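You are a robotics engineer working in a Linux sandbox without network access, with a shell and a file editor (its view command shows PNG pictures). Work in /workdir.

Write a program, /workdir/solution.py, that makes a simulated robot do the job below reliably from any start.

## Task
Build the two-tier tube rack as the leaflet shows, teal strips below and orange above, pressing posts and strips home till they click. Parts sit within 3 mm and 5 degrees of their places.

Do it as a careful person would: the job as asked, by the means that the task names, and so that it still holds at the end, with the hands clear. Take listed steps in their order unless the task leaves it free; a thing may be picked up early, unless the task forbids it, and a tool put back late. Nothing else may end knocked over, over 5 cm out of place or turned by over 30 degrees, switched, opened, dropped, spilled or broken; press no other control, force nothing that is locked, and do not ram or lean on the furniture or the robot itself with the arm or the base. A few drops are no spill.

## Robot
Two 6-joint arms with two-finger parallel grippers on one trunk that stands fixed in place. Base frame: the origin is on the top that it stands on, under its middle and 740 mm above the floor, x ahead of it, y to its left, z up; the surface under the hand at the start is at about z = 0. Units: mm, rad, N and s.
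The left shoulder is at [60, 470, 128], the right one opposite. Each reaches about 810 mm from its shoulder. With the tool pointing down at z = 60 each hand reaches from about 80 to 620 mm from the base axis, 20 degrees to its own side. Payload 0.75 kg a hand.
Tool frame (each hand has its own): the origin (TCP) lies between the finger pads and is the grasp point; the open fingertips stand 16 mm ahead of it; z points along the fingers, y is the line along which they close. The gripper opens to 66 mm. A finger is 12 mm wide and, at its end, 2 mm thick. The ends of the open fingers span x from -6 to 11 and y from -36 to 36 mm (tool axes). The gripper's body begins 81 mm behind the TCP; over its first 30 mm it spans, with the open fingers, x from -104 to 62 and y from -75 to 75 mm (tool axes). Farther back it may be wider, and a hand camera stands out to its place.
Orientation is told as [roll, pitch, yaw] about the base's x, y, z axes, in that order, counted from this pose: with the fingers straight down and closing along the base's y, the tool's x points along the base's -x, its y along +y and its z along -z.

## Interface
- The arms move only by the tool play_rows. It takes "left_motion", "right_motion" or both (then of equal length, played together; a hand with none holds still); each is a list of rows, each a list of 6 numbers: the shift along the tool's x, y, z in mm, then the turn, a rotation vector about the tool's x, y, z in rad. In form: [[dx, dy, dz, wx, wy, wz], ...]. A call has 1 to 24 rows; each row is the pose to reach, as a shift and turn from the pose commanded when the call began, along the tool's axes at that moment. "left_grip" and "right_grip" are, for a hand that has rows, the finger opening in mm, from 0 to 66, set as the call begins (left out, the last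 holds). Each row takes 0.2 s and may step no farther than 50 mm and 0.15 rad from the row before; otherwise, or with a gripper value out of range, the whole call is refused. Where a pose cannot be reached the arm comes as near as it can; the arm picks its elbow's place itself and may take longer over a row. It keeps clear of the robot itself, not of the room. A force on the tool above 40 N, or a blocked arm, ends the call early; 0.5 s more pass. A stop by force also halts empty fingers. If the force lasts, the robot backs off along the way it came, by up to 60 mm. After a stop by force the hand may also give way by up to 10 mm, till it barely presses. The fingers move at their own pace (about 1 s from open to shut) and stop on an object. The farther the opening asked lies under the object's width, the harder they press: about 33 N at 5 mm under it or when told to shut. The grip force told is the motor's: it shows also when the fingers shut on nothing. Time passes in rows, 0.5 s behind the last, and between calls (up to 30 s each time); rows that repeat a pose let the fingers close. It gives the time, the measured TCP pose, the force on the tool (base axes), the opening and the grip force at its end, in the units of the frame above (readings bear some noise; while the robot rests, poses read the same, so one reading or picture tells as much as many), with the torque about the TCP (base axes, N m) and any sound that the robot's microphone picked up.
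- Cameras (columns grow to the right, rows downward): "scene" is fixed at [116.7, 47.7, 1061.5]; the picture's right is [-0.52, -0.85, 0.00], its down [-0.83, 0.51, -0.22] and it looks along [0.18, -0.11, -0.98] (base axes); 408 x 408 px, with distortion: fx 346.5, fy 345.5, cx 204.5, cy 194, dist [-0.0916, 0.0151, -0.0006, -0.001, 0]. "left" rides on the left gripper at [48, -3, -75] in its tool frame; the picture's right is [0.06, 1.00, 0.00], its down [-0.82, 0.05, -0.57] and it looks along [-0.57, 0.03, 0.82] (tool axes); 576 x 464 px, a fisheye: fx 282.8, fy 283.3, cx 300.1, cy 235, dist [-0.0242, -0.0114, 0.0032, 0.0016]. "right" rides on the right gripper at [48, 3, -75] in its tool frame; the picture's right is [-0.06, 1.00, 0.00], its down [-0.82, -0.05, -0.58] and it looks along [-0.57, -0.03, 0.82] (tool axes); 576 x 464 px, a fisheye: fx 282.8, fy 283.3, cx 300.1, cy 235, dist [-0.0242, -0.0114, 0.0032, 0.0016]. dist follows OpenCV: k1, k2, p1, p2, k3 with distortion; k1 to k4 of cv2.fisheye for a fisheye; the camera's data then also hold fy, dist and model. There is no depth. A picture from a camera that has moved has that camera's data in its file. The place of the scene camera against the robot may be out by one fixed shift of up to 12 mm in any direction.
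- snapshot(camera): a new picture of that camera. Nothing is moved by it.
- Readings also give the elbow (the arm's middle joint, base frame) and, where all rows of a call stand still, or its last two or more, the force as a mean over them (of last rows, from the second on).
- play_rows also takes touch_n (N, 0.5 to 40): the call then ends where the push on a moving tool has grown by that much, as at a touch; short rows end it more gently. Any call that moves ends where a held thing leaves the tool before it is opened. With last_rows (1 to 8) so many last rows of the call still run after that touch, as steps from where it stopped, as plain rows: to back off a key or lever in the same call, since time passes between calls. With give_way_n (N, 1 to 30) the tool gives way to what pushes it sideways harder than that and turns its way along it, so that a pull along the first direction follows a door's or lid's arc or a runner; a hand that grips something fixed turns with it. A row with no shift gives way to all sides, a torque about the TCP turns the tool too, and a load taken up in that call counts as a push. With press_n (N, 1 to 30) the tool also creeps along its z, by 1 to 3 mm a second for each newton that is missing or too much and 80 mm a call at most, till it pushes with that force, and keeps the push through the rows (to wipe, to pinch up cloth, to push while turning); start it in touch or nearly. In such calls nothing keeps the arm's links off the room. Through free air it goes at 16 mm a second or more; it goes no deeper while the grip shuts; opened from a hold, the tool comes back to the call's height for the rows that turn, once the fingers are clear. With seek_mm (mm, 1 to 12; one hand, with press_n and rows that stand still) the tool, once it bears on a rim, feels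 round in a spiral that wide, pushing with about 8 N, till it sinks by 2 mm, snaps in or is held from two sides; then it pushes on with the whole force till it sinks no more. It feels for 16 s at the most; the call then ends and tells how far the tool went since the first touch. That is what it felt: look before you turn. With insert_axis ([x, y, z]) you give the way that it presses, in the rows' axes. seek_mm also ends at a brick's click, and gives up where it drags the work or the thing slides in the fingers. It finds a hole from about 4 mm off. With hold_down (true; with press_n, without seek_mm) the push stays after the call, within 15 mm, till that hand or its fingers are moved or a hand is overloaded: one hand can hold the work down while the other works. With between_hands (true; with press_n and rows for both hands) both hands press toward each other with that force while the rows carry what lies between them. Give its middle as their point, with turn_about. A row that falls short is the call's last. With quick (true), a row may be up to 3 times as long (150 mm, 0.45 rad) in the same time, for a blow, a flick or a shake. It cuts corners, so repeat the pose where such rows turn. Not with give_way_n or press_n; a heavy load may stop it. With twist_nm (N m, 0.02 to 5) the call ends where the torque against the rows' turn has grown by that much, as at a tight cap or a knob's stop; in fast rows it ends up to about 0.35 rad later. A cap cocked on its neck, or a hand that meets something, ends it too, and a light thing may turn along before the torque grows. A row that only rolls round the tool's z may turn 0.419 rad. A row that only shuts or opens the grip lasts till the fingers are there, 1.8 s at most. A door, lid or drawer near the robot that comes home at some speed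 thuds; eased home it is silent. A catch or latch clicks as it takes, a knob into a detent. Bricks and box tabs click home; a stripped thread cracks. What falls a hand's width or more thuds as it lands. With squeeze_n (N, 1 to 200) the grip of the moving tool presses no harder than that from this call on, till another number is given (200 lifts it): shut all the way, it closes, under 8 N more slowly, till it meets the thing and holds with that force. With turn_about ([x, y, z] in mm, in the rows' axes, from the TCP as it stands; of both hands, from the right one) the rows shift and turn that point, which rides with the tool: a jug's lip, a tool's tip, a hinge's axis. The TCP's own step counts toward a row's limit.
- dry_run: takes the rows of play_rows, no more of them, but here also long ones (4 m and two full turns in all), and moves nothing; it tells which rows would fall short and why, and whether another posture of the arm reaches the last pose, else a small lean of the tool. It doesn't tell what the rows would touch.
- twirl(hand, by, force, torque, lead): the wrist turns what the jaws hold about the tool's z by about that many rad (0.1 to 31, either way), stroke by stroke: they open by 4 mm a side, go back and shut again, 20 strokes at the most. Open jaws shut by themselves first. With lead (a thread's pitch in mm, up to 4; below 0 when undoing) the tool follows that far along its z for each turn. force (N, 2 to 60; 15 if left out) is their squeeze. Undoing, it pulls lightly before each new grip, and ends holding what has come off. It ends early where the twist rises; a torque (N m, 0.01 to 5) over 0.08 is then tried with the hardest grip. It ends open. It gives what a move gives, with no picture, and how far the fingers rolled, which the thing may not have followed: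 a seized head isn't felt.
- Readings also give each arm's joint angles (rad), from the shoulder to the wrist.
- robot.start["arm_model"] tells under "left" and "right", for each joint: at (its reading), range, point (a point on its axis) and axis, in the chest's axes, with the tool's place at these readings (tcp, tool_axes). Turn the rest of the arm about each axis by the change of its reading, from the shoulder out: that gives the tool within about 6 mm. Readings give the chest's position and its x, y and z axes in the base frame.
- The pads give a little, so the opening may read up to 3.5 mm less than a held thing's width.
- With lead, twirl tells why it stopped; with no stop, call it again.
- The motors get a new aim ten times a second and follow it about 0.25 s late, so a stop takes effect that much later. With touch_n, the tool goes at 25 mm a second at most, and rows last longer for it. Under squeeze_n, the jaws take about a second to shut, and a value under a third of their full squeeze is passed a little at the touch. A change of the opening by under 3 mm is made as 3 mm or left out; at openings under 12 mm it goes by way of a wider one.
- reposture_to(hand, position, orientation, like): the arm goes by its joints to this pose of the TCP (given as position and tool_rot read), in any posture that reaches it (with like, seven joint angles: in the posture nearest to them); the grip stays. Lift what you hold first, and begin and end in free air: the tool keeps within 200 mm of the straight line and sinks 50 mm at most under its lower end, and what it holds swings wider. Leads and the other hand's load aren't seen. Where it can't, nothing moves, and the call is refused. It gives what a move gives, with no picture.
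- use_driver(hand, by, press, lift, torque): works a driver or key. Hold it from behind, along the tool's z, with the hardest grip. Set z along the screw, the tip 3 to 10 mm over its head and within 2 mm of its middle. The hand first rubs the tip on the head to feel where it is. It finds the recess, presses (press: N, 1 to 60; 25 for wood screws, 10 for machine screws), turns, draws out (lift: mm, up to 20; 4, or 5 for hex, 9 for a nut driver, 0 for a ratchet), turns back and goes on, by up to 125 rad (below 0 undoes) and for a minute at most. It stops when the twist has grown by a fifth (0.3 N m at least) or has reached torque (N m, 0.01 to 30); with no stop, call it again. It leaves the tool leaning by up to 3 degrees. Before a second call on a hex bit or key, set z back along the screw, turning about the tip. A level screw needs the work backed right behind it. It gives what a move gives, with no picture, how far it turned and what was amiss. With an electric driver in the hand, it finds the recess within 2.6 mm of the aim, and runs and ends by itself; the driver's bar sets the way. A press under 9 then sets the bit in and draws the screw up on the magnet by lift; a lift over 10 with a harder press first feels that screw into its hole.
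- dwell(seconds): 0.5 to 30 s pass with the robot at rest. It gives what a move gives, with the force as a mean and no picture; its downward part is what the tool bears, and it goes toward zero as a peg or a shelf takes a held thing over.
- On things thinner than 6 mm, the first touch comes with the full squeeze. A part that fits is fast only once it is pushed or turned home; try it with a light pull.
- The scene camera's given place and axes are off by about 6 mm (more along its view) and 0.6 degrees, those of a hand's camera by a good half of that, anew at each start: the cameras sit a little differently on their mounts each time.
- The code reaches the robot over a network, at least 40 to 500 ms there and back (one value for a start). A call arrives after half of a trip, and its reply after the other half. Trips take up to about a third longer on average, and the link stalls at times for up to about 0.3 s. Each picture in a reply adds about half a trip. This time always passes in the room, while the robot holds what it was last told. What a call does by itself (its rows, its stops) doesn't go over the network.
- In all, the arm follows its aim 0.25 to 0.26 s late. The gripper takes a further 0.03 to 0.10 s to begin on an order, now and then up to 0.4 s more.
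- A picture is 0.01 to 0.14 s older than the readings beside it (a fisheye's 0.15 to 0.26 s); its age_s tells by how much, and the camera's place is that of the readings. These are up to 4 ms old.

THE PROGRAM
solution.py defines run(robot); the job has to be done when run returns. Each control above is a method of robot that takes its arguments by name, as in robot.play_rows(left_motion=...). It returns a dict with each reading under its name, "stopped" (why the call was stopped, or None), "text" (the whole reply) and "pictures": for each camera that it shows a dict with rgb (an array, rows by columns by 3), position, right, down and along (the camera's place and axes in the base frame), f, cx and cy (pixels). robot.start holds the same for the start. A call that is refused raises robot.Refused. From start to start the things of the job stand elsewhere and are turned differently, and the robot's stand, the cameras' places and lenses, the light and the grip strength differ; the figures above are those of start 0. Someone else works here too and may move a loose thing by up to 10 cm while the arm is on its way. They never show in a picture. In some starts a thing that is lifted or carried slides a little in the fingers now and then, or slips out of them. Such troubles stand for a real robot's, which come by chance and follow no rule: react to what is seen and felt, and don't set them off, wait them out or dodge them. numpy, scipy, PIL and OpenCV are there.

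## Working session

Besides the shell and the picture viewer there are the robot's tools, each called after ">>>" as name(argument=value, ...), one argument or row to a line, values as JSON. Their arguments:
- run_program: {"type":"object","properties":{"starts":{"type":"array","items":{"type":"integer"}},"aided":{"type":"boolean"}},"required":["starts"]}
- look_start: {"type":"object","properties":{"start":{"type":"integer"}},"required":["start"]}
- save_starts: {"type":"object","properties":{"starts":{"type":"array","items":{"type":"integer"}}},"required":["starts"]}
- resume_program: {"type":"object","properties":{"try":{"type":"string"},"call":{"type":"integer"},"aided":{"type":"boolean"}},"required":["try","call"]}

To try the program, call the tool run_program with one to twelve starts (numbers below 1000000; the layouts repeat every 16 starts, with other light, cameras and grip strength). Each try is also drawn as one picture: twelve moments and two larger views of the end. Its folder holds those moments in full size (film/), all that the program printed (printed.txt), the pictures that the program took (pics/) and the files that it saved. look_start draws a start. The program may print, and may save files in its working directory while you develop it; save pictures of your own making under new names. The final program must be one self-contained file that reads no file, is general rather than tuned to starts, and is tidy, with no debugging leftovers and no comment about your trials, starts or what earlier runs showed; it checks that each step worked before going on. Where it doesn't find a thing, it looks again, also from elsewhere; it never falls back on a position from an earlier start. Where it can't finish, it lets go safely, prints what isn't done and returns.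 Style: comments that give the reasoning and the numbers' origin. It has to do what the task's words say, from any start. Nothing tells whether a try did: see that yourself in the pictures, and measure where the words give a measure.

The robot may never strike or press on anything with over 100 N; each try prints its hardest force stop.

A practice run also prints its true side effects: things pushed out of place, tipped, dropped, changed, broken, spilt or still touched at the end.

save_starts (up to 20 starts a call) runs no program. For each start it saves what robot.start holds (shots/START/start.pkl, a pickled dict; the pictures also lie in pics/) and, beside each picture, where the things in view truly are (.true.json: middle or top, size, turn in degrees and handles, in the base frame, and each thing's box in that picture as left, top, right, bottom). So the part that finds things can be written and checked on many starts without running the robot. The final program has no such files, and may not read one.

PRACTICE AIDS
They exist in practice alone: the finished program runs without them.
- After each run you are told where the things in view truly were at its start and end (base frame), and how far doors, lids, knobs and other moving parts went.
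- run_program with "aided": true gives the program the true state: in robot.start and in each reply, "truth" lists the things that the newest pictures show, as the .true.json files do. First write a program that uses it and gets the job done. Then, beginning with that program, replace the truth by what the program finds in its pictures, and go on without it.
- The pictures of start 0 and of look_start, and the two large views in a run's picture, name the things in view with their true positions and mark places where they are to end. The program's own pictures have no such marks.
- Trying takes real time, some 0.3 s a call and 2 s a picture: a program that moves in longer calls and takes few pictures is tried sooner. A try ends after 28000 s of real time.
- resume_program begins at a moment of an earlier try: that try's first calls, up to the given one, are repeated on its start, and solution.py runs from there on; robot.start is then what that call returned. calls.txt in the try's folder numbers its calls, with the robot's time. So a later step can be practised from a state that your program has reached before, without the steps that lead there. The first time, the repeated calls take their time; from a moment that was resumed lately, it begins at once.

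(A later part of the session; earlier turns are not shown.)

```bash
cd /workdir; md5sum solution.py runs/031_start138/solution.py; cat > /tmp/meas.py <<'E'
import numpy as np
# end truth of run 031: base (x,y,turn); tubes; rails; posts
D={
138:((277,22,-1),[(278,22,136,-1),(276,-6,136,-1),(279,50,136,-1),(279,77,24,-1),(279,78,136,-1),(278,22,24,-1),(278,50,24,179),(277,-34,136,179),(277,-34,24,-1),(278,-6,24,-1)],[(382,20,135,179),(172,24,135,-1)],[(381,-67),(171,-63),(174,111)]),
139:((351,-11,-92),[(295,-8,24,88),(351,-11,24,88),(295,-9,136,88),(323,-10,136,-93),(379,-12,24,-92),(407,-12,136,-92),(351,-10,136,-92),(323,-9,24,-92),(379,-11,136,88),(407,-13,24,88)],[(355,94,135,-92),(347,-116,135,88)],[(442,90),(433,-119),(259,-112)]),
140:((399,-15,93),[(428,-13,136,93),(372,-17,136,93),(455,-14,24,-87),(371,-17,24,-87),(456,-13,136,93),(344,-17,136,93),(400,-14,136,-87),(400,-14,24,93),(428,-14,24,93),(343,-18,24,-87)],[(395,90,135,-87),(405,-120,135,93)],[(481,94),(308,86),(317,-124)]),
141:((410,-35,-179),[(409,22,24,1),(411,-35,24,1),(411,-7,136,-179),(410,21,136,1),(410,-35,136,1),(411,-62,24,1),(411,-90,24,1),(410,-6,24,-179),(410,-91,136,1),(412,-63,136,1)],[(515,-33,135,-179),(305,-37,135,1)],[(513,54),(516,-120),(303,51)]),
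142:((396,-2,-87),[(369,-3,24,-87),(340,-4,136,-87),(341,-6,24,93),(368,-2,136,-87),(397,-2,136,93),(424,-1,136,93),(453,2,136,-87),(396,-2,24,-87),(453,2,24,93),(425,1,24,-87)],[(391,103,135,-87),(402,-106,135,93)],[(477,108),(304,98),(489,-102)]),
143:((363,-91,-94),[(419,-94,136,-95),(364,-91,136,86),(335,-88,136,86),(392,-92,24,-94),(308,-86,136,-94),(392,-92,136,86),(419,-96,24,-94),(363,-91,24,-94),(336,-88,24,-94),(307,-86,24,86)],[(372,14,135,-94),(355,-195,135,86)],[(285,21),(442,-202),(269,-189)]),
144:((406,-16,176),[(409,12,24,-4),(410,40,24,176),(410,39,136,-4),(406,-16,136,-4),(408,12,136,176),(405,-16,24,-4),(403,-72,136,176),(403,-44,136,176),(404,-44,24,-4),(402,-72,24,176)],[(301,-9,135,-4),(511,-24,135,176)],[(294,-95),(307,78),(504,-111)]),
145:((400,16,-92),[(400,15,24,88),(373,18,136,-92),(429,14,24,88),(428,14,136,-92),(401,15,136,88),(345,17,24,-92),(457,14,24,88),(373,16,24,-92),(345,17,136,-92),(457,13,136,-92)],[(404,121,135,-92),(398,-89,135,88)],[(310,-86),(484,-92),(491,118)]),
146:((420,5,-93),[(393,7,136,-93),(477,4,24,87),(448,5,24,-93),(476,3,136,87),(365,7,136,87),(365,8,24,-93),(448,3,136,87),(421,4,24,-93),(421,6,136,87),(392,6,24,-93)],[(426,110,135,-93),(415,-100,135,87)],[(512,106),(338,114),(328,-96)]),
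147:((386,9,-87),[(330,7,24,-87),(415,10,24,93),(443,12,136,-87),(387,8,24,-87),(442,11,24,-87),(359,9,136,-87),(387,10,136,-87),(415,11,136,-87),(358,9,24,93),(331,7,136,-87)],[(381,114,135,-87),(392,-95,135,93)],[(305,-100),(479,-91),(294,110)]),
148:((373,-14,-87),[(317,-16,24,93),(346,-15,136,-87),(430,-10,136,93),(318,-17,136,-87),(374,-15,24,93),(401,-12,24,93),(346,-14,24,93),(402,-13,136,-87),(374,-14,136,93),(429,-11,24,93)],[(368,91,135,-87),(379,-118,135,93)],[(466,-114),(281,87),(292,-123)]),
149:((366,17,-89),[(394,17,24,-89),(395,17,136,-89),(367,16,136,91),(310,15,24,91),(366,18,24,91),(338,15,24,-89),(311,17,136,91),(421,17,24,-89),(422,19,137,91),(338,16,136,-89)],[(364,122,135,-89),(368,-88,135,91)],[(451,123),(277,120),(281,-90)])}
for s,(b,tu,ra,po) in D.items():
    a=np.radians(b[2]); R=np.array([[np.cos(a),np.sin(a)],[-np.sin(a),np.cos(a)]])
    loc=lambda p:R@(np.array(p[:2])-b[:2])
    seats=set(); e=[]; an=[]
    for t in tu:
        l=loc(t); k=round(l[1]/28); z=24 if t[2]<80 else 136; seats.add((k,z)); e.append(np.linalg.norm([l[0],l[1]-28*k,t[2]-z])); an.append(abs((t[3]-b[2]+90)%180-90))
    for r in ra:
        l=loc(r); e.append(np.hypot(abs(l[0])-105,l[1])); an.append(abs((r[3]-b[2]+90)%180-90))
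    for p in po:
        l=loc(p); e.append(np.hypot(abs(l[0])-105,abs(l[1])-87))
    print(s,len(seats),'worst mm %.1f deg %d'%(max(e),max(an)))
E
python3 /tmp/meas.py; python3 - <<'E'
from PIL import Image, ImageDraw
import glob
ims=[]
for s in range(138,150):
    f=sorted(glob.glob(f'/workdir/runs/031_start{s}/film/11_*.png'))[0]
    im=Image.open(f).convert('RGB'); w,h=im.size
    im=im.crop((170,40,450,320)).resize((400,400),Image.LANCZOS)
    ImageDraw.Draw(im).text((4,4),str(s),fill=(255,255,0)); ims.append(im)
M=Image.new('RGB',(1600,1200))
for i,im in enumerate(ims): M.paste(im,(i%4*400,i//4*400))
M.save('/tmp/ends031.png')
E
```

```text
a7ca261adfd912fcb98544cefb4a94e3  solution.py
a7ca261adfd912fcb98544cefb4a94e3  runs/031_start138/solution.py
138 10 worst mm 1.5 deg 0
139 10 worst mm 1.7 deg 1
140 10 worst mm 1.9 deg 0
141 10 worst mm 1.5 deg 0
142 10 worst mm 1.9 deg 0
143 10 worst mm 1.9 deg 1
144 10 worst mm 1.3 deg 0
145 10 worst mm 1.7 deg 0
146 10 worst mm 2.2 deg 0
147 10 worst mm 1.8 deg 0
148 10 worst mm 1.8 deg 0
149 10 worst mm 1.5 deg 0
```

View /tmp/ends031.png

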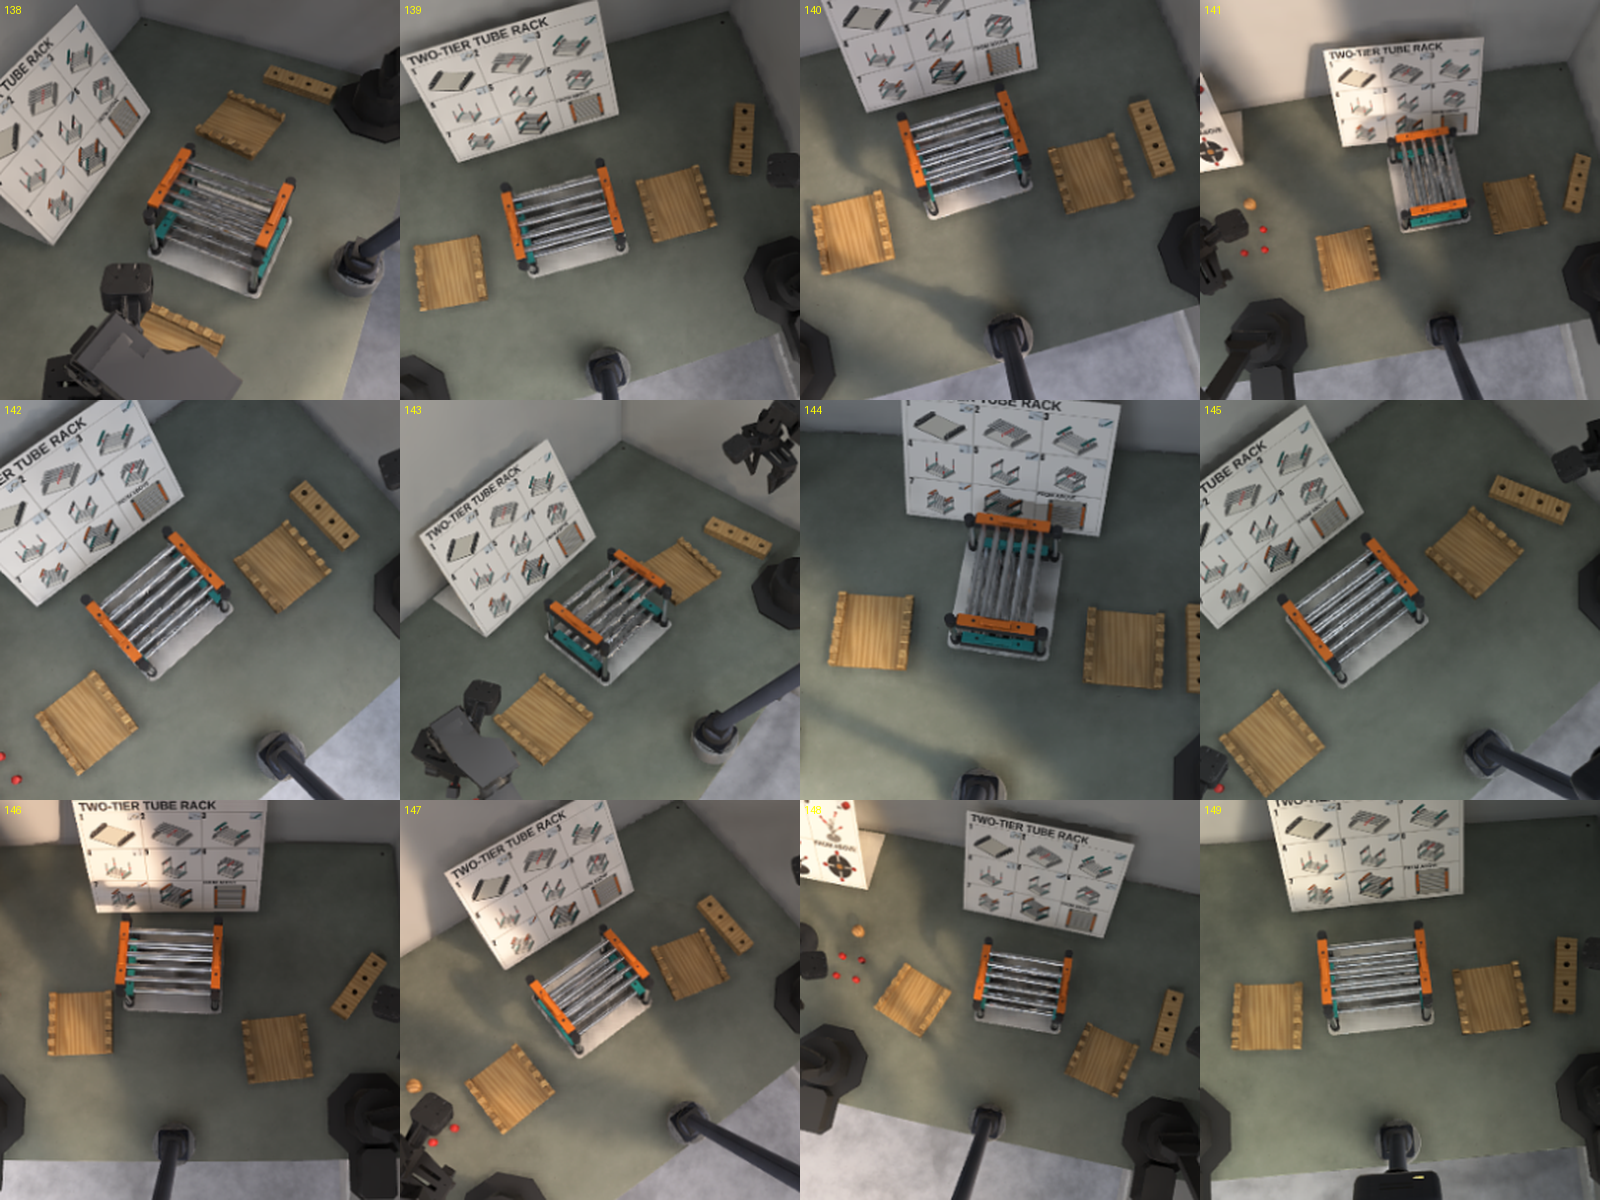

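View /workdir/runs/031_start145/film.png

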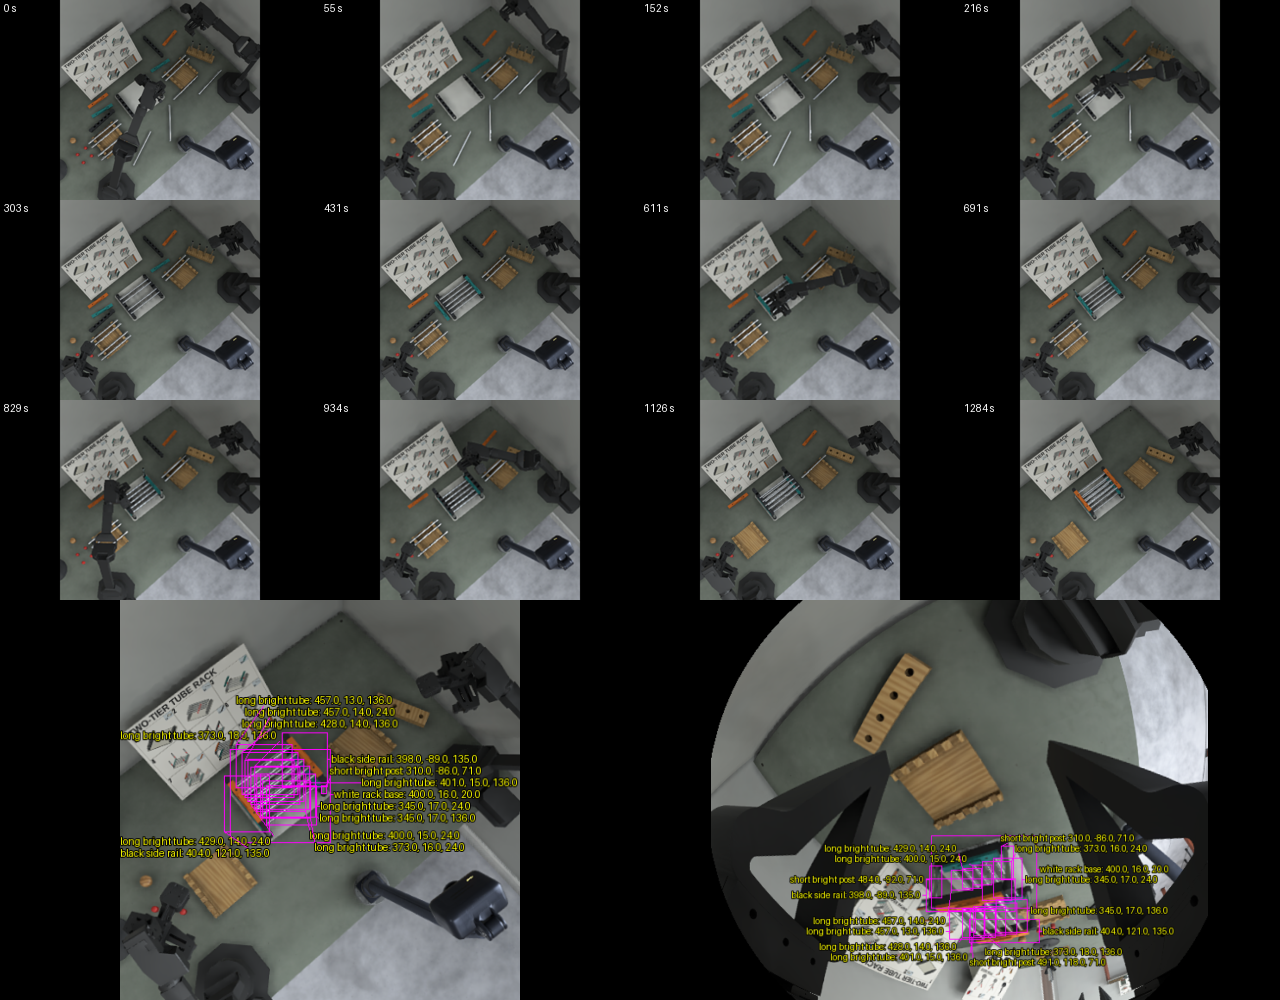

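```bash
cd /workdir && python3 - <<'E'
from PIL import Image, ImageDraw
import glob,os
M=Image.new('RGB',(1500,806))
for r,s in enumerate((145,146)):
    fs=sorted(glob.glob(f'/workdir/runs/031_start{s}/pics/*.png'),key=lambda f:int(os.path.basename(f).split('_')[0]))
    fs=[f for f in fs if 'scene' not in f]
    l=[f for f in fs if 'left' in f]; rt=[f for f in fs if 'right' in f]
    end=Image.open(sorted(glob.glob(f'/workdir/runs/031_start{s}/film/11_*.png'))[0]).convert('RGB')
    box=(215,125,345,230) if s==145 else (225,100,355,205)
    ims=[Image.open(l[-1]).convert('RGB'),Image.open(rt[-1]).convert('RGB'),end.crop(box)]
    for c,im in enumerate(ims):
        im=im.resize((500,403),Image.LANCZOS); ImageDraw.Draw(im).text((4,4),f"{s} "+[os.path.basename(l[-1]),os.path.basename(rt[-1]),'end'][c],fill=(255,255,0)); M.paste(im,(c*500,r*403))
M.save('/tmp/close031.png')
E
```

```text
(no output)
```

View /tmp/close031.png

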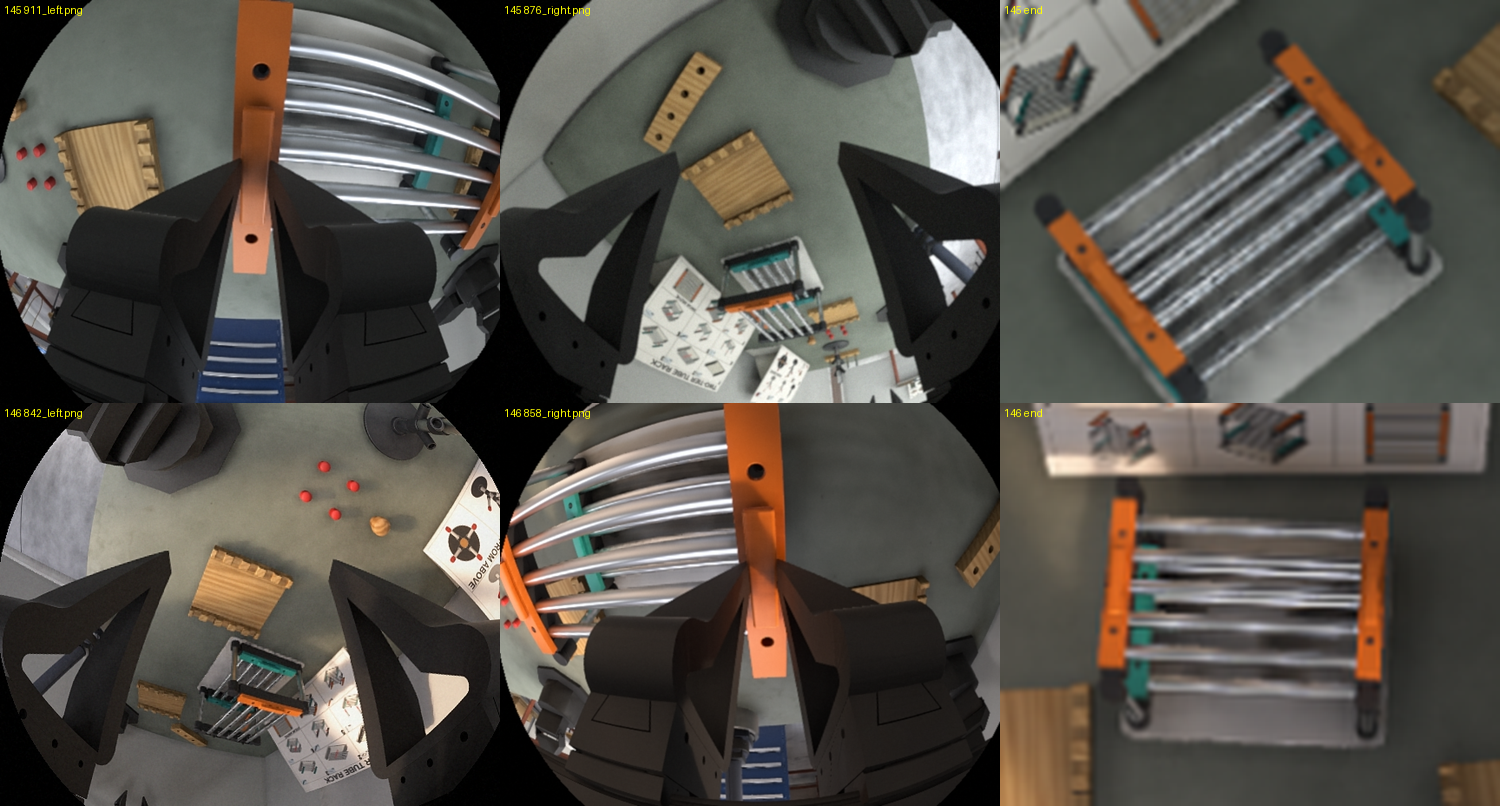

